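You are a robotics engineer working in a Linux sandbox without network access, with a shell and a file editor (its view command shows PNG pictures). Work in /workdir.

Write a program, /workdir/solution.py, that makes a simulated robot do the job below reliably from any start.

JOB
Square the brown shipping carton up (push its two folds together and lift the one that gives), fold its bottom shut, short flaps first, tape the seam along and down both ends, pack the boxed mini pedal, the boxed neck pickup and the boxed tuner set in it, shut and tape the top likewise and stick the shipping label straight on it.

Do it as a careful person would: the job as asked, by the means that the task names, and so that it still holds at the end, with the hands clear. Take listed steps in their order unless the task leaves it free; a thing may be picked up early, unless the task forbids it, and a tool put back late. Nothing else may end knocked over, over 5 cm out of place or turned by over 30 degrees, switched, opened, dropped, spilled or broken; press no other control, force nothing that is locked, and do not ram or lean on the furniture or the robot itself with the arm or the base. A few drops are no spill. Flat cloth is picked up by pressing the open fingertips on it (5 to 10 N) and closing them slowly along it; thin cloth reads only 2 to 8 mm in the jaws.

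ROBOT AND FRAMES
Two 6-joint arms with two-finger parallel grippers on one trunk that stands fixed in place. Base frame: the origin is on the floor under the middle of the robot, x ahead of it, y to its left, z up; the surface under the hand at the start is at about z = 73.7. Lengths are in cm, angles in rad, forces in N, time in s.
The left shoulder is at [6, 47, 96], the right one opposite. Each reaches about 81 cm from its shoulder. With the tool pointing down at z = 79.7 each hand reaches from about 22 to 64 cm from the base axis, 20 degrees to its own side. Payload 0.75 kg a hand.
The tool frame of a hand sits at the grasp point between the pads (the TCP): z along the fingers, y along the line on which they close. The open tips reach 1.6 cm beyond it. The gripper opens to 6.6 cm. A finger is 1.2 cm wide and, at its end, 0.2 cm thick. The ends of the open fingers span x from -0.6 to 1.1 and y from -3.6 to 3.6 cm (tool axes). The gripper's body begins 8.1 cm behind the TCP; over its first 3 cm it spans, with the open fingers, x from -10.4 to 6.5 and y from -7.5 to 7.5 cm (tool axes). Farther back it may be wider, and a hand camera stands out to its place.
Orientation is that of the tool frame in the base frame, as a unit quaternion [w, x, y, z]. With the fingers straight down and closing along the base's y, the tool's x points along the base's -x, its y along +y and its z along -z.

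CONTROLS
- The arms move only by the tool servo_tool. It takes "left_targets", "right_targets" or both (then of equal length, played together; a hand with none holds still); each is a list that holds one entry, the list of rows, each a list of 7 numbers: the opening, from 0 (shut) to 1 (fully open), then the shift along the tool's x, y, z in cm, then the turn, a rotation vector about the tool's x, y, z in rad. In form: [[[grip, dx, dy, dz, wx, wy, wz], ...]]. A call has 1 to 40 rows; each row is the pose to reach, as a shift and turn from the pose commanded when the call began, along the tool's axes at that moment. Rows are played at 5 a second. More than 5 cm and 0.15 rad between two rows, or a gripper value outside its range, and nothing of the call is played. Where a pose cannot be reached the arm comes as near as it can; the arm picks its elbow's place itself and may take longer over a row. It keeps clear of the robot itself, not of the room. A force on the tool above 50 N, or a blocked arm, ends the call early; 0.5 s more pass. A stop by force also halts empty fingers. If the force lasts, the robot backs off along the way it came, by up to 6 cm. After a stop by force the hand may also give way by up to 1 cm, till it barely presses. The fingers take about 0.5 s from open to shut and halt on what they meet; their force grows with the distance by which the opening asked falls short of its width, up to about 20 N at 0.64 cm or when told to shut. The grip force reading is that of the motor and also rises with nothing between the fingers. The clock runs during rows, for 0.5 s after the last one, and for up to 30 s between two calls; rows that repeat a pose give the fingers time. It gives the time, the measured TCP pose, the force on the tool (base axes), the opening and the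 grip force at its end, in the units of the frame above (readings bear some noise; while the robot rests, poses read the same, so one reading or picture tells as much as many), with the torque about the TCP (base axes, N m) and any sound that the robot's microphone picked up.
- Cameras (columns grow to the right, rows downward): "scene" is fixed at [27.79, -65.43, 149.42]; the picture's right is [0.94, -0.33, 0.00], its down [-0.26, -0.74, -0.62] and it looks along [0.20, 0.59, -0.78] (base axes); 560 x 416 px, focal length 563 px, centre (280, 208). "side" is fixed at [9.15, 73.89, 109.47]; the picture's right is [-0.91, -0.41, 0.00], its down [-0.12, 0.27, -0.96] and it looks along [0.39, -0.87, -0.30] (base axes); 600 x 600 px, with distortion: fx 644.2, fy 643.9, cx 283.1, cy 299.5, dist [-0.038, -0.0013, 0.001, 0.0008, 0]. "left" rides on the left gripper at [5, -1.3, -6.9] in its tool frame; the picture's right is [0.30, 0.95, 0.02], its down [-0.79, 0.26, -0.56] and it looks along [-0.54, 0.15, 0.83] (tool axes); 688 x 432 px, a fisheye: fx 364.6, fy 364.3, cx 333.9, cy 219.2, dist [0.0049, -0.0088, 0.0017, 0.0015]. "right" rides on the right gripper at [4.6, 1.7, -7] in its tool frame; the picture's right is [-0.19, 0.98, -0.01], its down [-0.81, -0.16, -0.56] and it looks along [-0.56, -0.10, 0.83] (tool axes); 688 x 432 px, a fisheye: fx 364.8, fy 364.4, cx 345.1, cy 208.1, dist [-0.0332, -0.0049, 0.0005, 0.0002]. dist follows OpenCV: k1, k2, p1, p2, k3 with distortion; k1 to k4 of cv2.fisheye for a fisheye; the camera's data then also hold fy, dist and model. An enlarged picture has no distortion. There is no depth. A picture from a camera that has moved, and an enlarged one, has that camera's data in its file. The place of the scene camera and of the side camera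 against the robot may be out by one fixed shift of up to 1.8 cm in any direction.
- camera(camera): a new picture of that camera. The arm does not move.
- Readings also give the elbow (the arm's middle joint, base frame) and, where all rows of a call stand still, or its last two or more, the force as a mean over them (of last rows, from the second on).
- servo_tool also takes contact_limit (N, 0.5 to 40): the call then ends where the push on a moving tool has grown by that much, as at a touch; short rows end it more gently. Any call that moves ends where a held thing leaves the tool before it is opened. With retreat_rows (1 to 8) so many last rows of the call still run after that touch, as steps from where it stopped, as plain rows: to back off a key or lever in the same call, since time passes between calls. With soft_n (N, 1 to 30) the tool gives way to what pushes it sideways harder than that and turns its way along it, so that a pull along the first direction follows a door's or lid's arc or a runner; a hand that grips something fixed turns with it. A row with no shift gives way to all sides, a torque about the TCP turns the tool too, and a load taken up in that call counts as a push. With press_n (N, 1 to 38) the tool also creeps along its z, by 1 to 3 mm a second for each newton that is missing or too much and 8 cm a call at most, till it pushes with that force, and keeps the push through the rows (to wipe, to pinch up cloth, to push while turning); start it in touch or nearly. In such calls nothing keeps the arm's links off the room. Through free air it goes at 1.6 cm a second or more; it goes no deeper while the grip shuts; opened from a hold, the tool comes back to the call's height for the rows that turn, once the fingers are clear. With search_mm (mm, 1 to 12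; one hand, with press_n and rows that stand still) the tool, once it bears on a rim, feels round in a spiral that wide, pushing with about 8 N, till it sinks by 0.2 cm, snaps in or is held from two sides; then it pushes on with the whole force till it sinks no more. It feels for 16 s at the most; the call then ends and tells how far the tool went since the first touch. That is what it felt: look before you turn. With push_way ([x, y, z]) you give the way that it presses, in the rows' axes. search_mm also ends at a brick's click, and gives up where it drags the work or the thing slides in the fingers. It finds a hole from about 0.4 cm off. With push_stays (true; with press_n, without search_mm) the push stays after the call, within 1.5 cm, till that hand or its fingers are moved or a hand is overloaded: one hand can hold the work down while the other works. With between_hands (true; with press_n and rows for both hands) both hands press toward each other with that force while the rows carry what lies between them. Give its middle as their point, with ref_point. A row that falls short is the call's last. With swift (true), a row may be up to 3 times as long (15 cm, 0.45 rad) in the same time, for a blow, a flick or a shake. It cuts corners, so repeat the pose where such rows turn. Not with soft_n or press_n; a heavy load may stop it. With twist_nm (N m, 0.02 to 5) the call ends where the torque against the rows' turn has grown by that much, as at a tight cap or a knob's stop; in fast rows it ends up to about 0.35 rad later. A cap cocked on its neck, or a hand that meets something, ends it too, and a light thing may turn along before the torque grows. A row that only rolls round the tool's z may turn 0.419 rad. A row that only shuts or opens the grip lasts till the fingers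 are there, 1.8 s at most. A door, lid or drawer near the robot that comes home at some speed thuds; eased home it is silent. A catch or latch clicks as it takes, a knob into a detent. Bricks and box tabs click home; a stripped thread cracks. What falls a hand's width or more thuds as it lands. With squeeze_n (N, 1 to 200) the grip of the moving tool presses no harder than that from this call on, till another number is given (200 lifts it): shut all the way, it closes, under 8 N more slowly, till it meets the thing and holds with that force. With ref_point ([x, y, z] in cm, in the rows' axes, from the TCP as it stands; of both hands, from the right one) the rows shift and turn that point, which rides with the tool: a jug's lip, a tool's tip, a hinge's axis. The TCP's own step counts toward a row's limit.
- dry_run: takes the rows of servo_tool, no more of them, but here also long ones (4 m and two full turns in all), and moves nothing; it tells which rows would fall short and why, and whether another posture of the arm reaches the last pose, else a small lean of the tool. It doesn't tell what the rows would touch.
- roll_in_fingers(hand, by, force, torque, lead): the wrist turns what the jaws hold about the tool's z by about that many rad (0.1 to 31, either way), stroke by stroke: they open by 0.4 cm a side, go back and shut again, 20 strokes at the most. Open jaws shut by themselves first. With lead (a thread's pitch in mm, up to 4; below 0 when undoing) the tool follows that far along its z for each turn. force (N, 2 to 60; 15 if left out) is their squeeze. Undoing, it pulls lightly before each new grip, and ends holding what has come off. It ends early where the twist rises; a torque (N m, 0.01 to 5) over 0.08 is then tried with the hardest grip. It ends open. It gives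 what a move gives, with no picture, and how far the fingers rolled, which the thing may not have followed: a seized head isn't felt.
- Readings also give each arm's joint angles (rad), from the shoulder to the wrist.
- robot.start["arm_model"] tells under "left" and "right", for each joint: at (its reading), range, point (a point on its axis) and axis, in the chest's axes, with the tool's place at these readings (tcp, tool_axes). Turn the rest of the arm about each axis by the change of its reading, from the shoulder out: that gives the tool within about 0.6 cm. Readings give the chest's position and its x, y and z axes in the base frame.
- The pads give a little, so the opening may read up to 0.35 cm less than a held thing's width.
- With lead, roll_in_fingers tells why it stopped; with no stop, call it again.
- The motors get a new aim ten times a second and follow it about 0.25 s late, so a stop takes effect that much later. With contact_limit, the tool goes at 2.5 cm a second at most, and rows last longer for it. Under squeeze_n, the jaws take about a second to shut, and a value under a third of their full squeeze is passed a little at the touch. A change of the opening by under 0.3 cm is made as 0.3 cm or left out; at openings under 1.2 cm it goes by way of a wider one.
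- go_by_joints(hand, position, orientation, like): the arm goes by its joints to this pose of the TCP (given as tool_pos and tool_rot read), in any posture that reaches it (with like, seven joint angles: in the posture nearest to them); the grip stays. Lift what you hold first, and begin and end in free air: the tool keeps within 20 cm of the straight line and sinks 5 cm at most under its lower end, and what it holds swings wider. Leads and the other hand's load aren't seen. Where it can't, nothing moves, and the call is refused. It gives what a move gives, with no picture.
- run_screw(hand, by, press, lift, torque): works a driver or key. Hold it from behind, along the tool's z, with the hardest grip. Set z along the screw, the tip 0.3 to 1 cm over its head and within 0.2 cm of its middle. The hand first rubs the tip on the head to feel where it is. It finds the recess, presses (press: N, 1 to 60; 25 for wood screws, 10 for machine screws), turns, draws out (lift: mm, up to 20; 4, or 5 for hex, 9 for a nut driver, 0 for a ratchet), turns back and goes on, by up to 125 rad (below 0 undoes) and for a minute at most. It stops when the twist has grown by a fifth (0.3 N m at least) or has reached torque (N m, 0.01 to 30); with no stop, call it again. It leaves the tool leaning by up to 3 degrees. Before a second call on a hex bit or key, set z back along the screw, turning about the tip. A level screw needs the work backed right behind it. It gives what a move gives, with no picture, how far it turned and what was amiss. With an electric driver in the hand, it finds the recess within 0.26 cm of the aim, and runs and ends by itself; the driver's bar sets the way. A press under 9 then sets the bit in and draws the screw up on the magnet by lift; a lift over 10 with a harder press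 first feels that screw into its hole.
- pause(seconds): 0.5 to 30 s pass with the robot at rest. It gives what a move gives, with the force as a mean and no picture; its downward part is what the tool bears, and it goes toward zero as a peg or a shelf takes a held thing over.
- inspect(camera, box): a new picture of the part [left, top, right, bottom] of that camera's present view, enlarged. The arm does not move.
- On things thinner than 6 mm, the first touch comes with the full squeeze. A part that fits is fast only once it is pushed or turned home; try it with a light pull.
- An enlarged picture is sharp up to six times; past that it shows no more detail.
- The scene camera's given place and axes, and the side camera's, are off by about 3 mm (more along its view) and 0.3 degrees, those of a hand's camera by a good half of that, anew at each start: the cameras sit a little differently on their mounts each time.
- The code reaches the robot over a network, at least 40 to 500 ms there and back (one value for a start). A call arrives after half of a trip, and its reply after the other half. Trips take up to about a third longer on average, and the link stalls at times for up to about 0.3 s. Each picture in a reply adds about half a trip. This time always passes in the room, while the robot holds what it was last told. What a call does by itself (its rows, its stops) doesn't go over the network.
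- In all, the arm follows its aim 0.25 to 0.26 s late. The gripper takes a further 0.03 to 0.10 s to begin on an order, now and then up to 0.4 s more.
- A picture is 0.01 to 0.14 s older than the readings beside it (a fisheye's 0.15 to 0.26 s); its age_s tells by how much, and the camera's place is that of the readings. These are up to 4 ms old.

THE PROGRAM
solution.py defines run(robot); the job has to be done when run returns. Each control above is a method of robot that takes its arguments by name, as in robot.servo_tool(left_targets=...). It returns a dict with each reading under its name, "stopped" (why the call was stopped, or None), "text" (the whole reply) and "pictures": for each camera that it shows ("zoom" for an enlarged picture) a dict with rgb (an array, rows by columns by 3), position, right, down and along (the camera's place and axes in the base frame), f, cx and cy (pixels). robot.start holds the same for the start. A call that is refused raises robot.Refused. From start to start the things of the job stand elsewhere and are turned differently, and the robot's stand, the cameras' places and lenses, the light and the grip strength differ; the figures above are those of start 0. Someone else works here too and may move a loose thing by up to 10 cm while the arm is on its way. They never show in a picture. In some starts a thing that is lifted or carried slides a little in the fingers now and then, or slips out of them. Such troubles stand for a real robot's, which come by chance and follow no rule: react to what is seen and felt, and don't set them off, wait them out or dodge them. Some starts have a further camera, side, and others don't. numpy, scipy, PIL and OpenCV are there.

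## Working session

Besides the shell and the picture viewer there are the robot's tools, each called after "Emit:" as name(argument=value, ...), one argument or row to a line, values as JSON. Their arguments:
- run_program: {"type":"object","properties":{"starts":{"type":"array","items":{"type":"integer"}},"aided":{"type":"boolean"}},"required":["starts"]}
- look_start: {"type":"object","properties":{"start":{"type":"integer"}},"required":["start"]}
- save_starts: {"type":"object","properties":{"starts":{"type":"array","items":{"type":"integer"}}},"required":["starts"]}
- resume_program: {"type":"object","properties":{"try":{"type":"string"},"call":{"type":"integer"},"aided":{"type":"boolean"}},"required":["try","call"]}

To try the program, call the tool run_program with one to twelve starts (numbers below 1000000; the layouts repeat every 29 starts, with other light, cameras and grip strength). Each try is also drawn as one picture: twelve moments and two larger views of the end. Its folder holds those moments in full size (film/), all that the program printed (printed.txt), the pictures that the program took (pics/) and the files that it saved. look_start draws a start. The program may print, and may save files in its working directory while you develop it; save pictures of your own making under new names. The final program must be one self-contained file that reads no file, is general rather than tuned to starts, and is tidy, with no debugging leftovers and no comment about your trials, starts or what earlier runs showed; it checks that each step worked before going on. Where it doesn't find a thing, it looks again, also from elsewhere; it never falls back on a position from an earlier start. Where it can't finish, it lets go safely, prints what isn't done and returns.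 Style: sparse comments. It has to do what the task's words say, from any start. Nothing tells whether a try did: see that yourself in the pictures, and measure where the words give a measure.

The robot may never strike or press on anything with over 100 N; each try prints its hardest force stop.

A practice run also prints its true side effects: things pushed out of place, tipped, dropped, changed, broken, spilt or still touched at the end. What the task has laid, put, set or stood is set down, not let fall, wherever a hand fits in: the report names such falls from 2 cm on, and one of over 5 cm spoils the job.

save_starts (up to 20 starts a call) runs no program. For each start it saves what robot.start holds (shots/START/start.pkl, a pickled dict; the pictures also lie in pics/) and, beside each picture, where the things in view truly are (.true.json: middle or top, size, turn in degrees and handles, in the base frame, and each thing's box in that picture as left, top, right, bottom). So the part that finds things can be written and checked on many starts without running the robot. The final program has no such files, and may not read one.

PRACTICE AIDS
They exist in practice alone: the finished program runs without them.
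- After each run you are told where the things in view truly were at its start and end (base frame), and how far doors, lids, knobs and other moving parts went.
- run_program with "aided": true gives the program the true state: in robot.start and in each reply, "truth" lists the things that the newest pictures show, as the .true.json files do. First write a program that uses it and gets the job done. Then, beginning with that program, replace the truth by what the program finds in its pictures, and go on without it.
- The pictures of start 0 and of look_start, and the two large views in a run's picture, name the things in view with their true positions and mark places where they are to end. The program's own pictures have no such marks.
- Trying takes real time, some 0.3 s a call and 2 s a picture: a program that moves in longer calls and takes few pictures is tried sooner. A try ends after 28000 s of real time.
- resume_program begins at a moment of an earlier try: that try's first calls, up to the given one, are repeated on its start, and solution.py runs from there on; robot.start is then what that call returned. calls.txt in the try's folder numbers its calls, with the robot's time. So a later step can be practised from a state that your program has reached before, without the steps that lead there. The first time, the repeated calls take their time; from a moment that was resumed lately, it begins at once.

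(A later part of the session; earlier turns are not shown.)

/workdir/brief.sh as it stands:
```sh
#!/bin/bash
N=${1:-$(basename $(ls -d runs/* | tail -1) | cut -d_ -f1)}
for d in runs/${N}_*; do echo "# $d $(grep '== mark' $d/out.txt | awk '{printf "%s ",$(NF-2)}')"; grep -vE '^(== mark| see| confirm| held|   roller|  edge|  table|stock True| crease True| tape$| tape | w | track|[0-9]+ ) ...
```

```bash
cd /workdir && ./brief.sh 151 40 | grep -v "^ grip\|^('mini\|labelled"
```

```text
# runs/151_start24 27 71 167 218 309 334 445 496 585 618 
 seat 95 False (0, 0) [0.06 0.26] span 43.00 [36. -7.] [ 36. -12.] 0.0
 seat 121 False (-0.08, 0.08) [-0.35  0.31] span 43.19 [ 36. -12.] [ 36. -12.] 0.0
 seat 136 True (0.06, 0.1) [0.1  0.17] span 41.23 [ 36. -12.] [ 36. -12.] 0.0
 taped True [] [(5.7), (6.0)]
 taped True [] [(7.0), (7.0)]
  CLIP 596 left 1.4 [-0.92  0.41  1.99 -3.13  0.54  1.56]
  CLIP 597 left 1.2 [-0.92  0.33  1.98 -3.12  0.44  1.56]
 aim [-0.2  0. ] [ 0.4  3.9 17.3] [-0.1  3.3 10.5]
  CLIP 603 left 1.7 [-0.93  0.42  1.98 -3.13  0.53  1.57]
  CLIP 606 left 1.6 [-0.93  0.53  1.98 -3.13  0.49  1.57]
  CLIP 607 left 1.7 [-0.93  0.45  2.15 -3.13  0.58  1.57]
label [-0.    3.34 10.7 ] -3.1
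# runs/151_start50 27 41 92 143 233 258 369 420 511 542 
 seat 61 True (0, 0) [-0.18  0.18] span 41.26 [37. -8.] [36. -8.] 0.0
  CLIP 205 left 0.7 [-0.87  0.9   0.31 -0.27  1.45  0.5 ]
 taped True [] [(5.8), (6.1)]
 taped True [] [(7.0), (7.0)]
 aim [ 0.1 -0.2] [ 0.5  4.  17.1] [ 0.1  3.7 10.5]
label [ 0.06  4.14 10.57] -0.7
# runs/151_start53 27 71 151 202 298 323 463 514 605 
 seat 98 False (0, 0) [-1.04 -0.24] span 42.43 [ 39. -17.] [36. -9.] 0.0
 seat 120 True (-0.08, 0.08) [-0.23 -0.24] span 41.17 [ 38. -14.] [ 36. -12.] 0.0
 taped True [] [(6.1), (6.0)]
  STOP 388 6 (left hand): the held thing left the tool; the commanded pose is now
Setback: a thing slipped out of the fingers
   at 390 [] l lag=[-0. -0.  0.] F=[ 3. -2. -0.] r lag=[0. 0. 0.] F=[-2. -0. -3.] [0.0, 6.54]
 taped True [] [(7.0), (7.0)]
  CLIP 616 left 1.0 [-0.92  0.43  1.95 -3.11  0.51  1.55]
  CLIP 617 left 0.8 [-0.92  0.35  1.94 -3.11  0.42  1.54]
 aim [-0.2  0.1] [ 0.4  3.6 16.9] [-0.2  4.  10.5]
  CLIP 623 left 0.6 [-0.96  0.43  1.96  3.01  0.52  1.67]
  ! 624 ['left hand out of reach, approached as far as the arm can: row 26 (row 26: joint 4 at its end (1 is at the shoulder); short by 0.3 cm and 0.0
  CLIP 628 left 0.5 [-0.96  0.54  1.96  3.01  0.48  1.66]
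  ! 629 ['left hand out of reach, approached as far as the arm can: row 21 (row 21: joint 4 at its end (1 is at the shoulder); short by 0.6 cm and 0.1
  CLIP 632 left 0.7 [-0.97  0.45  2.13  3.01  0.56  1.65]
  ! 633 ['left hand out of reach, approached as far as the arm can: row 19 (row 19: joint 4 at its end (1 is at the shoulder); short by 0.4 cm and 0.0
  CLIP 656 left 0.8 [-0.92  0.43  1.95 -3.11  0.51  1.55]
Setback: the label was not seen in the hand
   at 662 [0.14] l lag=[-0.   0.   0.2] F=[ 2.  0. -2.] r lag=[-0.1  0.  -0.1] F=[8. 6. 5.] [0.0, 6.6]
  CLIP 679 left 1.0 [-0.92  0.43  1.95 -3.11  0.51  1.55]
Setback: the label was not seen in the hand
   at 685 [0.15] l lag=[0.1 0.2 0.1] F=[ 1. -1. -1.] r lag=[-0.   0.  -0.1] F=[7. 7. 5.] [0.0, 6.6]
94, in go
    for k,(name,f) in list(enumerate(j.steps()))[k0:last+1]: f(); j.k=k+1; mark(j,name)
                                                             ~^^
  File "solution.py", line 1921, in stick_label
    ~~~~~~~~~~~~^^^^^^^^^^^^^^^^^^^^^^^^^^
  File "solution.py", line 1111, in achieve
    raise Failed(reason)
<run_path>.Failed: the label was not seen in the hand

# runs/151_start54 27 41 92 144 233 258 369 420 508 539 
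 seat 61 True (0, 0) [-0.32  0.12] span 41.30 [40. -6.] [36. -9.] 0.0
 taped True [] [(5.9), (6.0)]
 taped True [] [(7.0), (7.0)]
 aim [ 0.1 -0.6] [ 0.5  3.3 17.4] [ 0.3  3.9 10.5]
label [ 0.1   4.05 10.67] -1.6
# runs/151_start55 27 71 124 175 267 292 403 454 546 579 
 seat 93 True (0, 0) [-0.14 -0.46] span 41.07 [ 37. -11.] [ 36. -11.] 0.0
 taped True [] [(6.3), (6.0)]
 taped True [] [(7.0), (7.0)]
 aim [0.  0.1] [ 0.4  4.1 16.9] [-0.   4.2 10.5]
label [-0.02  4.18 10.36] 1.0
# runs/151_start56 27 56 132 183 275 300 411 463 550 582 
 seat 80 False (0, 0) [0.06 0.33] span 42.93 [36. -2.] [36. -9.] 0.0
 seat 101 True (-0.08, 0.08) [-0.17  0.63] span 41.27 [36. -9.] [36. -9.] 0.0
  ! 199 ['left hand out of reach, approached as far as the arm can: row 3 (row 3: the arm is stretched; short by 0.9 cm and 0.035 rad)']
 taped True [] [(5.8), (6.0)]
 taped True [] [(7.0), (7.0)]
 aim [-0.  -0.4] [ 0.1  3.7 17. ] [ 0.   3.5 10.5]
label [-0.07  3.81 10.81] -1.8
# runs/151_start57 27 56 108 160 257 282 393 444 542 574 
 seat 77 True (0, 0) [ 0.06 -0.04] span 41.28 [37. -0.] [36. -8.] 0.0
 taped True [] [(6.1), (6.2)]
Setback: the tape gun is not where it was
   at 448 [0.15] l lag=[-0.1  0.1  0. ] F=[ 7. -5.  5.] r lag=[-0.1 -0.  -0.2] F=[ 2. -1.  4.] [6.59, 4.65]
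 taped True [] [(7.0), (7.0)]
 aim [0. 0.] [ 0.4  4.1 16.9] [ 0.1  3.9 10.5]
label [ 0.04  4.09 10.52] -0.2
# runs/151_start82 27 71 121 172 262 287 398 449 539 572 
 seat 90 True (0, 0) [0.08 0.12] span 41.22 [36. -9.] [ 36. -12.] 0.0
 taped True [] [(5.8), (6.1)]
 taped True [] [(7.0), (7.0)]
 aim [-0.2 -0. ] [ 0.2  4.3 17.4] [ 0.1  3.6 10.5]
  CLIP 557 left 1.1 [-0.93  0.45  1.92 -3.12  0.51  1.55]
  CLIP 560 left 1.1 [-0.93  0.56  1.92 -3.12  0.46  1.55]
  CLIP 561 left 1.1 [-0.93  0.47  2.1  -3.12  0.55  1.56]
label [-0.19  3.49 10.68] -2.3
```

```bash
cd /workdir && wc -l src/*.py && tail -n 110 src/f_job.py
```

```text
   90 src/a_math.py
  267 src/b_robot.py
  198 src/c_view.py
  301 src/d_see.py
  209 src/e_bench.py
  871 src/f_job.py
 1936 total
        self.roll((-wall - 1, -3.5, 0.8), (-wall - 2, 4, 0.8))
        self.release_carton()
        self.move({self.left: Goal(self.left.aim.p + vec(0, 10, 4)), self.right: self.rolling(-12, 8, 0.7)})

    def taped(self):
        """Whether tape runs along the seam and down both ends."""
        views = self.see_carton((self.posture, SHUT, self.TAPING_YAW))
        self.flaps = FOLDED
        if not tape_covers(views, self.top):
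            return False
        far, near = (Frame(self.carton.at(x, 0, self.rim), self.carton.R) for x in (END, -END))
        legs = np.zeros(2)
        for turn, tilt in ((-0.1, 0), (0.05, -0.15), (0, 0.2)):
            if legs.min() < 3.3:
                views = self.glance({self.right: gaze(far.p - 4 * UP, 1.95 + turn, 0.9 + tilt, 26),
                                     self.left: gaze(near.p - 4 * UP, -0.9 - turn, 0.6 + tilt, 26)})
                legs = np.maximum(legs, [*map(tape_leg, views, (far, near))])
        return legs.min() >= 3.3

    def seal(self):
        def run_strip():
            self.position(self.HOME, self.TAPING_YAW)
            self.achieve(self.take_gun, tries=4)
            if not self.carton_unmoved(self.left):
                raise Failed("the carton has moved")
            self.tape_far_end()
            self.mount_top()
            self.tape_seam()
            self.tape_near_end()
            self.cut_tape()
            self.put_gun_back()

        self.achieve(run_strip, self.taped)

    # ------------------------------------------------------------ label

    def nip(self, label, x, z, grip=0.0, pitch=0.3):
        """The goal for the left fingertips, one above the other, on the label's near end and aimed at its middle."""
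        R, y = label.R @ pointing(self.nip_angle, PI / 2 - pitch, -PI / 2), min(-4.2 * np.tan(self.nip_angle), 2)
        return tip_at(label.at(-4.2, y, z) + x * unit(R[:, 2] * (1, 1, 0)), R, grip, tip=PAD)

    def take_label(self):
        """Draws the label off the feeder by the end that stands out."""
        def comfort(angle):
            self.nip_angle = angle
            goals = self.nip(self.label, 0, 0), self.nip(self.label, -4, 1)
            room = min(hand_room(goal, [(self.carton, vec(2 * END, 2 * SIDE, WALL + 1))]) for goal in goals)
            return min(0.15, 0.05 * room, *(arm.ease(goal, 8) for goal in goals)) - 0.05 * abs(angle)

        arm = self.left
        self.see_label()
        self.nip_angle = max(np.arange(-0.8, 0.3, 0.1), key=comfort)
        self.confirm("label", arm, self.nip(self.label, -4, 4, 0.5), FEEDER_SHAPE, self.label)
        self.move({arm: [self.nip(self.label, x, z, 0.5) for x, z in ((-4, 1), (0, -0.2))]}, 5.0)
        self.move({arm: Goal(grip=0.0)}, hold=4, squeeze_n=200)
        self.move({arm: [self.nip(self.label, x, z) for x, z in ((-0.5, 2), (-1.8, 5), (-6, 13))]}, 6.0)

    def label_place(self):
        return self.spot(self.carton.at(0, 4.1, 0), self.carton.yaw, self.rim + BOARD / 2)

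    def aim_label(self):
        """Holds the label over the carton; gives where to aim, since it slips in the fingers and turns as it is laid."""
        if not self.carton_unmoved(self.right):
            self.see_carton((UPRIGHT, SHUT, self.TAPING_YAW), arms=[self.right])
        self.travel({self.left: self.nip(self.label_place(), 1.2, 9)})
        views = [self.glance({self.right: gaze(self.label_place().at(0, 0, 4), azimuth, 0.8, 36)})[0] for azimuth in (1.6, 1.0)]
        held = self.nip(level(np.zeros(4)), 0, 0, pitch=0).frame.relative(level(np.zeros(4)))
        slip = self.see_held("label", self.left, views, drooping_label(), held, 0.05).relative(held)
        return self.label_place().then(level(vec(*slip.p[:2], 0, slip.yaw + 0.02)))

    def lay_label(self):
        """The left hand lays the label along the left top flap, and the right hand presses it on."""
        def dab(x):
            R = place.R @ pointing(PI / 2, 0.45)
            return [tip_at(place.at(x, 0, z), R, 0.55, -force * UP) for z, force in ((2.5, 0), (0.5, 0), (0.4, 6), (2.5, 0))]

        left, right = self.arms
        self.take_label()
        aim, place = self.aim_label(), self.label_place()
        self.move({left: [self.nip(aim, x, z, 0.0, pitch)
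                          for x, z, pitch in ((1.2, 9, 0.3), (1.2, 4.5, 0.3), (0.5, 3, 0.35), (0.1, 1.2, 0.45))]}, 4.0)
        self.travel({right: dab(2.5)[0]})
        self.move({right: dab(2.5)[:3]}, 4.0)
        self.move({left: self.nip(aim, 0.1, 1.8, 0.2, 0.45)}, 4.0, hold=2)
        self.move({left: [self.nip(aim, x, z, 0.2, 0.45) for x, z in ((-4, 2), (-10, 8))]}, 5.0)
        self.move({right: dab(2.5)[3:] + [goal for x in (-3.8, 0, 4.2) for goal in dab(x)]}, 6.0)
        self.let_go(right, 8)

    def stick_label(self):
        def labelled():
            views = self.see_carton((UPRIGHT, SHUT, self.TAPING_YAW))
            return find(views, LABEL_SHAPE, self.label_place(), 6, 0.1).support > 0.25

        self.achieve(self.lay_label, labelled)


def run(robot):
    job = Job(robot)
    steps = job.steps()
    try:
        while steps:
            steps[0][1]()
            steps.pop(0)
    except (Failed, robot.Refused) as trouble:
        print(f"Gave up, because {trouble}. Not done:", ", ".join(name for name, _ in steps))
    for wind_up in [job.withdraw] * bool(steps) + [job.rest]:
        try:
            wind_up()
        except (Failed, robot.Refused) as trouble:
            print("The hands may not be clear:", trouble)
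```

```bash
cd /workdir && cat src/b_robot.py
```

```text
# ---------------------------------------------------------------- arms

class Goal(namedtuple("Goal", "p R grip push", defaults=(None,) * 4)):
    """A tool pose, an opening and a force to exert; what is left out stays as it is."""

    @property
    def frame(self):
        return Frame(self.p, self.R)

    def shifted(self, by):
        return self._replace(p=self.p + by)

    def above(self, height):
        return self._replace(p=vec(*self.p[:2], max(self.p[2], height)), push=NO_PUSH)


def tip_at(p, R, grip=None, push=NO_PUSH, tip=TIP):
    return Goal(p - R @ tip, R, grip, push)


def gaze(target, azimuth, tilt, distance):
    """A goal from which the hand's camera sees the target past the open fingers."""
    R = pointing(azimuth, tilt - 0.35)
    return Goal(target - R @ (vec(4.8, 0, -7) + distance * Ry(-0.35) @ UP), R, 1.0, NO_PUSH)


class Arm:
    """Kinematics of one arm, with its calibration and a model of its soft joints."""

    LOW = vec(-3.054, -1.815, 0.035, -3.054, -1.832, -3.054) + 0.02
    HIGH = vec(3.054, 1.221, 3.106, 3.054, 2.199, 3.054) - 0.02
    UPPER, FORE, HAND = vec(5.955, 0, 30), 30.0, 20.0
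    FLANGE = Ry(PI / 2)
    FRICTION = vec(1.7, 11.0, 7.5, 4.0, 4.0, 3.0) * 1e-3
    COMPLIANCE = vec(16.0, 4.2, 3.8, 8.5, 6.0, 80.0) * 1e-5
    SAG = np.array([[0, 0, 0], [49.7, 33.2, -2.5], [0, 29.6, 14.7], [0, 0, 33], [0, 0, 16], [0, 0, 0]]) * 1e-5

    def __init__(self, name):
        self.name = name
        self.side = 1 if name == "left" else -1
        self.shoulder = vec(6, 47 * self.side, 96)
        self.offset, self.shift, self.mount = np.zeros(6), np.zeros(3), np.zeros(6)
        self.way = np.zeros(6)
        self.grip, self.push, self.white = 1.0, NO_PUSH, None
        self.unload()

    def unload(self):
        self.weight, self.balance, self.contact, self.load, self.origin = 0.0, np.zeros(3), TIP, np.zeros((0, 3)), None

    def links(self, q):
        """Joint axes, a point on each axis, and the tool pose of the uncalibrated arm."""
        upper = Rz(q[0]) @ Ry(q[1])
        fore = upper @ Ry(q[2] - PI / 2)
        rolled = fore @ Rx(q[3])
        hand = rolled @ Ry(q[4])
        elbow = self.shoulder + upper @ self.UPPER
        wrist = elbow + self.FORE * fore[:, 0]
        axes = np.array([UP, upper[:, 1], upper[:, 1], fore[:, 0], rolled[:, 1], hand[:, 0]])
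        points = np.array([self.shoulder, self.shoulder, elbow, wrist, wrist, wrist])
        return axes, points, wrist + self.HAND * hand[:, 0], hand @ Rx(q[5]) @ self.FLANGE

    def pose(self, q):
        p, R = self.links(q)[2:]
        return p + self.shift, R

    def solve(self, p, R, bend=1):
        """Joint angles for a true tool pose; bend is the sign of the wrist's pitch joint."""
        w = p - self.shift - self.HAND * R[:, 2] - self.shoulder
        upper, crank = norm(self.UPPER), np.arctan2(self.UPPER[0], self.UPPER[2])
        d = min(norm(w), upper + self.FORE - 0.1)
        q1 = np.arctan2(w[1], w[0])
        q2 = np.arctan2(norm(w[:2]), w[2]) - crank - np.arccos((upper**2 + d**2 - self.FORE**2) / (2 * upper * d))
        q3 = PI + crank - np.arccos((upper**2 + self.FORE**2 - d**2) / (2 * upper * self.FORE))
        W = (Rz(q1) @ Ry(q2 + q3 - PI / 2)).T @ R @ self.FLANGE.T
        return vec(q1, q2, q3, np.arctan2(bend * W[1, 0], -bend * W[2, 0]),
                   bend * np.arccos(np.clip(W[0, 0], -1, 1)), np.arctan2(bend * W[0, 1], bend * W[0, 2]))

    def limited(self, q):
        return np.clip(q, self.LOW + self.offset, self.HIGH + self.offset)

    def ease(self, goal, rise=0.0):
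        """How far the joints stay from their ends and from a straight wrist, at a goal and above it."""
        places = goal.p + np.linspace(0, rise, 4)[:, None] * UP
        q = np.array([self.solve(p, goal.R) for p in places])
        slack = (59.5 - norm(places - self.HAND * goal.R[:, 2] - self.shoulder)) / 10
        return min((q - self.LOW).min(), (self.HIGH - q).min(), q[:, 4].min() - 0.1, slack.min())

    def bearing(self, p):
        return np.arctan2(*(p - self.shoulder)[1::-1])

    def upright(self, p):
        """The most upright tool whose tips reach a point with ease."""
        tools = [pointing(self.bearing(p), tilt) for tilt in np.arange(0, 1.3, 0.02)]
        return next((R for R in tools if norm(p - 21.6 * R[:, 2] - self.shoulder) < 57), tools[-1])

    def read(self, reply):
        mirror = vec(-self.side, 1, 1, -self.side, 1, -self.side)
        self.reading = np.delete(reply[self.name + "_joint angles"], 2) * mirror
        self.force = vec(*reply[self.name + "_contact_force"])
        self.gap = reply[self.name + "_finger_gap"]

    def adopt(self):
        """Takes the place where the arm stands as its aim, as the controller does after a stop."""
        self.sent = self.links(self.reading)[2:]
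        self.q = self.reading + self.offset
        self.way, self.push = np.zeros(6), np.zeros(3)

    def command(self, q, push):
        """The pose to send so that the joints, despite sag and friction, come to q and push as asked."""
        self.way = np.clip(self.way + (q - self.q) / 0.002, -1, 1)
        self.q, self.push = q, push
        axes, points, p, R = self.links(q)
        levers = np.diff([points[1], points[2], points[3], p], axis=0)
        sag = (self.SAG * (axes @ np.cross(levers, UP).T)).sum(1)
        torque = (np.cross(axes, p + R @ self.contact - points) @ push
                  + np.cross(axes, p + R @ self.balance - points) @ UP * self.weight)
        aim = q - self.offset + sag + self.FRICTION * self.way + self.COMPLIANCE * torque
        return self.links(np.clip(aim, self.LOW, self.HIGH))[2:]

    @property
    def bend(self):
        return 1 if self.q[4] >= 0 else -1

    @property
    def aim(self):
        return Goal(*self.pose(self.q), self.grip, self.push)

    @property
    def now(self):
        return Goal(*self.pose(self.reading + self.offset))

    @property
    def tip(self):
        return self.now.p + self.now.R @ TIP

    @property
    def lag(self):
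        return self.aim.p - self.now.p

    def between(self, a, b, u, swing):
        """Joint angles a fraction u of the way from goal a to goal b."""
        if swing:
            qa, qb = self.solve(a.p, a.R, self.bend), self.solve(b.p, b.R, self.bend)
            R = self.pose(qa + u * (qb - qa))[1]
        else:
            R = a.R @ rot(u * rotvec(a.R.T @ b.R))
        return self.limited(self.solve(a.p + u * (b.p - a.p), R, self.bend))

    def stride(self, qs):
        """The largest step of a joint path, as a share of what one row may do."""
        poses = [self.pose(q) for q in qs]
        turns = [norm(rotvec(a[1].T @ b[1])) for a, b in zip(poses, poses[1:])]
        return max(max(turns) / 0.125, np.abs(np.diff(qs, axis=0)).max() / 0.2)


class Body:
    """Moves both arms in the calibrated frame and takes pictures."""

    def __init__(self, robot):
        self.robot = robot
        self.left, self.right = self.arms = Arm("left"), Arm("right")
        self.scene_error = np.zeros(6)
        self.heard = ""
        self.note(robot.start)
        for arm in self.arms:
            arm.adopt()

    def note(self, reply):
        for arm in self.arms:
            arm.read(reply)
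        self.heard += " ".join(line for line in reply.get("text", "").split("\n") if line.startswith("heard"))
        return not reply.get("stopped") and "out of reach" not in reply.get("text", "")

    def jump(self, arm, q):
        """Goes by the joints, through free air; this also puts the record of the arm's aim right."""
        before = arm.q
        p, R = arm.command(q, np.zeros(3))
        x, y, z, w = Rotation.from_matrix(R).as_quat()
        like = np.insert((q - arm.offset) * vec(-arm.side, 1, 1, -arm.side, 1, -arm.side), 2, 0)
        try:
            done = self.note(self.robot.go_by_joints(hand=arm.name, position=p.tolist(),
                                                     orientation=vec(w, x, y, z).tolist(), like=like.tolist()))
        except self.robot.Refused:
            arm.q = before
            return False
        arm.sent = p, R
        if not done:
            arm.adopt()
        return done

    def sweep(self, arm, q):
        """Turns the joints evenly to q, which can take the wrist through its straight position."""
        steps = 2 + int(np.abs(q - arm.q).max() / 0.07)
        self.play({arm: [(step, arm.grip, NO_PUSH) for step in np.linspace(arm.q, q, steps)]})
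        if np.abs(arm.reading + arm.offset - q).max() > 0.4 and not self.jump(arm, q):
            arm.adopt()
            raise Failed(f"the {arm.name} wrist would not turn")

    def play(self, paths, hold=0, **options):
        """Plays equally long lists of (joint angles, grip, push), one for each moving arm."""
        rows = {arm: [(*arm.sent, arm.grip)] for arm in paths}
        for steps in zip(*paths.values()):
            ends = {arm: (rows[arm][-1], arm.command(q, push), grip) for arm, (q, grip, push) in zip(paths, steps)}
            parts = 1 + int(max(max(norm(b[0] - a[0]) / 4.9, norm(rotvec(a[1].T @ b[1])) / 0.148)
                                for a, b, _ in ends.values()))
            for arm, (a, b, grip) in ends.items():
                rows[arm] += [(a[0] + u * (b[0] - a[0]), a[1] @ rot(u * rotvec(a[1].T @ b[1])), grip)
                              for u in np.arange(1, parts + 1) / parts]
        rows = {arm: r[1:] + r[-1:] * hold for arm, r in rows.items()}
        for first in range(0, max(map(len, rows.values())), 40):
            targets = {}
            for arm, r in rows.items():
                p0, R0 = arm.sent
                chunk = r[first:first + 40]
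                targets[arm.name + "_targets"] = [[np.r_[grip, (p - p0) @ R0, rotvec(R0.T @ R)].tolist()
                                                   for p, R, grip in chunk]]
                arm.sent, arm.grip = chunk[-1][:2], chunk[-1][2]
            reply = self.robot.servo_tool(**targets, **options)
            if not self.note(reply):
                self.recover(rows)
                if "left the tool" in (reply["stopped"] or ""):
                    for arm in self.arms:
                        arm.unload()
                    raise Failed("a thing slipped out of the fingers")
                return False
        return True

    def recover(self, stopped):
        """A stop makes the controller drop both arms' aims; an arm that was only pressing presses on."""
        pressing = {arm: [(arm.q, arm.grip, arm.push)] for arm in self.arms if arm not in stopped and arm.push.any()}
        for arm in self.arms:
            arm.adopt()
            self.jump(arm, arm.q)
        if pressing:
            self.play(pressing)

    def move(self, routes, speed=15.0, swing=False, hold=0, **options):
        """Leads each arm through its goals in straight lines. With swing, the wrist turns by its joints."""
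        routes = {arm: [r] if isinstance(r, Goal) else r for arm, r in routes.items()}
        here = {arm: arm.aim for arm in routes}
        paths = {arm: [] for arm in routes}
        for k in range(max(map(len, routes.values()))):
            there = {arm: Goal(*(old if new is None else new for old, new in zip(here[arm], r[min(k, len(r) - 1)])))
                     for arm, r in routes.items()}
            n = 1 + int(max(max(norm(there[a].p - here[a].p) * 5 / speed, norm(there[a].push - here[a].push) / 3)
                            for a in routes) - 1e-6)
            for _ in range(3):
                us = np.linspace(0, 1, n + 1)
                qs = {a: [a.between(here[a], there[a], u, swing) for u in us] for a in routes}
                excess = max(a.stride(qs[a]) for a in routes)
                if excess <= 1:
                    break
                n = min(int(n * excess) + 1, 80)
            for a in routes:
                paths[a] += [(q, there[a].grip, here[a].push + u * (there[a].push - here[a].push))
                             for q, u in zip(qs[a][1:], us[1:])]
            here = there
        return self.play(paths, hold, **options)

    def look(self, arm=None):
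        """A calibrated picture from an arm's camera, or else from the scene camera."""
        name = arm.name if arm else "scene"
        view = View(self.robot.camera(camera=name)["pictures"][name], arm)
        view.place(self.scene_error)
        return view
```

```bash
cd /workdir && cat src/e_bench.py && cat src/a_math.py
```

```text
# ---------------------------------------------------------------- the bench

def outline(x0, x1, y0, y1, step=1.0):
    return np.concatenate([np.linspace(a, b, int(norm(b - a) / step) + 2) for a, b in ring(rectangle(x0, x1, y0, y1))])


GUN_OUTLINE = np.concatenate([outline(-15.4, -2, -3, -0.5), outline(-2, 9, -5, 6.3), outline(9, 15.4, -6.3, 0)])
FEEDER_OUTLINE = outline(-5, 8.5, -6, 6)
HAND = np.concatenate([outline(x0, x1, -y, y, 2.5) + z * UP for x0, x1, y, z in (
    (-0.6, 1.1, 3.6, 1.6), (-1.8, 2, 4.6, -1.6), (-3, 3, 5.6, -4.9), (4, 6.2, 2.5, -7.4), (4, 6.2, 2.5, -9.4),
    (-2, 2, 7.5, -7.7), (-12.2, 0, 2.3, -9.7), (-12.2, 3, 2.3, -14), (-3, 3, 3, -20))])


def gaps_to(frame, size, points):
    """The distances, seen from above, between a box and some points."""
    return norm(np.maximum(np.abs(frame.local(points)[..., :2]) - size[:2] / 2, 0))


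def hand_room(goal, blocks):
    """The least distance between the hand and some blocks, each a frame on the bench and a size."""
    points = goal.frame.world(HAND)
    return min((np.abs(frame.local(points)) - size * (0.5, 0.5, 1)).max(1).min() for frame, size in blocks)


class Bench:
    """Finds the things by looking, and leads the hands over them."""

    SURVEY = [((28, 16, 110), 0, 0), ((40, 16, 106), -1.3, 0), ((46, 30, 104), -1.7, -0.05), ((38, 34, 94), -1.5, 0.7),
              ((30, 34, 108), -0.8, 0.15), ((26, 46, 108), 0, 0.1), ((36, 26, 104), 0.9, -0.1), ((42, 15, 100), 0, -0.1)]

    def __init__(self, robot):
        self.body = Body(robot)
        self.left, self.right = self.arms = self.body.arms
        self.move, self.look = self.body.move, self.body.look
        self.table = 74.0
        self.boxes, self.sizes, self.lookouts = {}, {}, {}
        self.carton, self.posture, self.skew, self.flaps = None, None, 0.0, OPEN
        self.gun = self.label = self.edge = self.clutter = None

    @property
    def rim(self):
        return self.posture.rim

    def spot(self, xy, yaw=0.0, height=0.0):
        return Frame(vec(*xy[:2], self.table + height), Rz(yaw))

    def between(self, a, b, u):
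        return self.spot(a.p + u * (b.p - a.p), a.yaw + u * wrap(b.yaw - a.yaw))

    def both(self, goal):
        return {arm: goal(arm.side) for arm in self.arms}

    def follow(self, steps, speed, **options):
        return self.move({arm: [step[arm] for step in steps] for arm in steps[0]}, speed, **options)

    def safe_height(self, arm, tool):
        """How high the tool has to be for the hand and its load to clear what stands under them."""
        points = tool.world(np.r_[HAND, arm.load])
        ground = np.full(len(points), FEEDER[2] + 2)
        if self.posture:
            corners = self.posture.shape(level(np.zeros(4)), self.skew, self.flaps).lines[:, 0]
            low, high, local = corners.min(0) - 2.5, corners.max(0) + 2.5, self.carton.local(points)
            ground[((local > low) & (local < high))[:, :2].all(1)] = high[2]
        return tool.p[2] + (self.table + ground - points[:, 2]).max()

    def aside(self, side):
        return Goal(vec(30, 34 * side, self.table + 32), pointing(-0.5 * side, 0), 1.0)

    def unflip(self, arm, goal):
        """Takes a hand up and on to a goal, where its wrist is bent the usual way."""
        self.move({arm: arm.aim.above(self.safe_height(arm, arm.aim.frame))})
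        self.body.sweep(arm, arm.solve(*goal.frame))

    def travel(self, goals, hold=0):
        """Takes each arm up as far as needed, across and down to its goal."""
        for _ in range(2):
            for arm in goals:
                if arm.bend < 0:
                    self.unflip(arm, self.aside(arm.side))
            heights = {arm: max(self.safe_height(arm, Frame(*arm.pose(arm.between(arm.aim, goal, u, True))))
                                for u in np.linspace(0, 1, 13)) for arm, goal in goals.items()}
            low = {arm: arm.aim.above(heights[arm]) for arm in goals if arm.aim.p[2] < heights[arm] - 0.3}
            routes = {arm: [goal.above(heights[arm]), goal] for arm, goal in goals.items()}
            if (not low or self.move(low)) and self.move(routes, 20.0, swing=True, hold=hold):
                return
        raise Failed("an arm was held up on its way")

    def glance(self, goals):
        self.travel({arm: goal.above(self.safe_height(arm, goal.frame)) for arm, goal in goals.items()}, hold=2)
        return [self.look(arm) for arm in goals]

    def look_round(self, arms, shift=(0, 0, 0)):
        return [view for p, azimuth, tilt in self.SURVEY for view in self.glance(
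            {arm: Goal(vec(1, arm.side, 1) * np.add(p, shift), pointing(arm.side * azimuth, tilt), 1.0) for arm in arms})]

    def look_at(self, arm, target, turns, distance):
        """Pictures of a point from the arm's own side, turned aside by each of the angles."""
        tilt = 0.3 + np.clip(0.035 * (norm(target - arm.shoulder) - 56), 0, 0.7)
        return [view for turn in turns
                for view in self.glance({arm: gaze(target, arm.bearing(target) + turn, tilt, distance)})]

    def survey(self):
        """Calibrates the arms and finds everything."""
        for arm in self.arms:
            self.body.jump(arm, arm.solve(arm.aim.p + UP, DOWN))
        views = []
        for shift in ((0, 0, 0), (4, 6, 3), (-3, -3, -4)):
            views += self.look_round(self.arms, shift) + [self.look()]
            if calibrate(self.body, views, self.table + 2) > 0.3 and self.take_stock(views[-17:-1]):
                return
        raise Failed("not all things of the job were found")

    def take_stock(self, views):
        left, right = own = [[view for view in views if view.arm is arm] for arm in self.arms]
        self.left.white, self.right.white = map(white_point, own)
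        boxes = {name: find_box(left, name, self.table, 1) for name in BOXES}
        flat = find(views, FLAT_SHAPE, self.spot((42, -6)), 19, 0.6, 1)
        label = find(left, FEEDER_SHAPE, self.spot((56, 20), 0, FEEDER[2]), 19, 0.9, 1)
        gun = find_gun(right, self.table, 1)
        found = [flat, label, gun, *boxes.values()]
        if min(sighting.support for sighting in found) < 0.17:
            return False
        self.carton, self.label, self.gun = flat.frame, label.frame, gun.frame
        for name, box in boxes.items():
            self.boxes[name], self.sizes[name] = box.frame, box.details
        heights = [0, FEEDER[2] + 0.05, 3.05] + [size[2] / 2 for size in self.sizes.values()]
        self.table = np.median([sighting.frame.p[2] - height for sighting, height in zip(found, heights)])
        self.edge = find(views, EDGE_SHAPE, self.spot((23, 0)), 12, 0.3).frame
        self.clutter = clutter(left, self.table)
        for frame, size in [(self.spot(self.carton.at(0, -8.5, 0), self.carton.yaw), vec(27, 41))] + [
                (self.boxes[name], self.sizes[name]) for name in BOXES]:
            self.clutter = self.clutter[gaps_to(frame, size, self.clutter) > 1.8]
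        return True

    def search(self, what, arm, target, finder):
        """Looks where a thing was last seen, then from farther off, then all round."""
        for look in (lambda: self.look_at(arm, target, (0,), 28), lambda: self.look_at(arm, target, (-0.5, 0.4), 38),
                     lambda: self.look_round([arm])):
            sighting = finder(look())
            if sighting.support > 0.25:
                return sighting
        raise Failed(f"the {what} was not found")

    def confirm(self, what, arm, hover, shape, frame):
        """Goes close to a thing and checks from there that it has not been moved; gives its frame."""
        self.travel({arm: hover}, hold=2)
        sighting = track([self.look(arm)], shape, frame)
        if sighting.support < 0.21:
            raise Failed(f"the {what} is not where it was")
        return sighting.frame

    def track_shut_carton(self, views):
        shape = carton_shape(self.rim, self.skew, SHUT)
        sighting = best(track(views, shape, self.carton, (0.8, 0.4, 0.2, 0.1)[first:]) for first in (0, 1))
        if sighting.support > 0.1:
            self.carton = self.spot(sighting.frame.p, sighting.frame.yaw)

    def see_box(self, name):
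        _, self.boxes[name], self.sizes[name] = self.search(
            name, self.left, self.boxes[name].p, lambda views: find_box(views, name, self.table))

    def see_gun(self):
        self.gun = self.search("tape gun", self.right, self.gun.world(HANDLE),
                               lambda views: find_gun(views, self.table)).frame

    def see_label(self):
        self.label = self.search("label", self.left, self.label.p,
                                 lambda views: find(views, FEEDER_SHAPE, self.label, 12, 0.6)).frame

    def see_flat(self):
        for azimuth, tilt, distance in ((1.2, 0.45, 32), (0.6, 0.3, 40), (1.5, 0.7, 44)):
            views = self.glance(self.both(lambda s: gaze(self.carton.at(0, 10 * s - 8.5, 0), -s * azimuth, tilt, distance)))
            sighting = find(views, FLAT_SHAPE, self.carton, 12, 0.6)
            if sighting.support > 0.15:
                self.carton = self.spot(sighting.frame.p, sighting.frame.yaw)
                return self.carton
        raise Failed("the flat carton was not found")

    def see_carton(self, *states, arms=None):
        """Tells which state the erected carton is in, each a posture, flap angles and a rough yaw; gives the pictures."""
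        views = []
        for stations, reach in ((((0.9, 0.55, 46), (1.35, 0.85, 50)), 12), (((1.6, 0.6, 46), (0.5, 0.3, 40)), 24)):
            target = self.carton.at(0, 0, 8)
            for azimuth, tilt, distance in stations:
                views += self.glance({arm: gaze(target, -arm.side * azimuth, tilt, distance) for arm in arms or self.arms})
            sighting = best(find_carton(views, posture, flaps, self.spot(target, yaw), reach)
                            for posture, flaps, yaw in states)
            if sighting.support > 0.13:
                _, self.carton, (self.posture, self.skew, self.flaps) = sighting
                self.lookouts = {view.arm: (view.arm.aim, self.carton_support(view)) for view in views}
                return views
        raise Failed("the carton was not found")

    def carton_support(self, view):
        return support([view], self.posture.shape(self.carton, self.skew, self.flaps), 0.3)

    def carton_unmoved(self, arm):
        """Looks again from where the carton was last seen."""
        goal, before = self.lookouts[arm]
        return self.carton_support(*self.glance({arm: goal})) > 0.6 * before

    def see_held(self, what, arm, views, shape, held, play):
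        """Where a thing sits in the hand; play is how much it can twist between the pads."""
        sighting = find_held(views, shape, arm.now.frame, held, play)
        if sighting.support < 0.22:
            raise Failed(f"the {what} was not seen in the hand")
        return sighting.frame


"""Erects, tapes, packs, seals and labels a shipping carton. Lengths in cm, angles in rad, forces in N."""
from collections import namedtuple
from copy import copy
from itertools import product

import cv2
import numpy as np
from scipy.ndimage import map_coordinates
from scipy.optimize import least_squares, minimize
from scipy.spatial.transform import Rotation

PI = np.pi
rad = np.radians


def vec(*values):
    return np.array(values, float)


def norm(v):
    return np.linalg.norm(v, axis=-1)


def unit(v):
    return v / (norm(v)[..., None] + 1e-12)


def wrap(angle, period=2 * PI):
    return (angle + period / 2) % period - period / 2


def rot(w):
    return Rotation.from_rotvec(w).as_matrix()


def rotvec(R):
    return Rotation.from_matrix(R).as_rotvec()


def Rx(a):
    c, s = np.cos(a), np.sin(a)
    return np.array([[1, 0, 0], [0, c, -s], [0, s, c]])


def Ry(a):
    c, s = np.cos(a), np.sin(a)
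    return np.array([[c, 0, s], [0, 1, 0], [-s, 0, c]])


def Rz(a):
    c, s = np.cos(a), np.sin(a)
    return np.array([[c, -s, 0], [s, c, 0], [0, 0, 1]])


X, Y, UP = np.eye(3)
DOWN = np.diag([-1.0, 1.0, -1.0])
TIP, PAD = vec(0, 0, 1.6), vec(0.25, 0, 1.6)
NO_PUSH = np.zeros(3)


class Failed(Exception):
    """A step could not be done."""


class Frame(namedtuple("Frame", "p R")):
    def at(self, *local):
        return self.p + self.R @ vec(*local)

    def world(self, points):
        return self.p + points @ self.R.T

    def local(self, points):
        return (points - self.p) @ self.R

    def then(self, other):
        return Frame(self.world(other.p), self.R @ other.R)

    def relative(self, other):
        return Frame(self.local(other.p), self.R.T @ other.R)

    @property
    def yaw(self):
        return np.arctan2(self.R[1, 0], self.R[0, 0])


def pointing(azimuth, tilt, roll=0.0):
    """A tool that points down, raised by tilt toward the azimuth and rolled about its fingers."""
    return Rz(azimuth) @ Ry(-tilt) @ DOWN @ Rz(roll)
```

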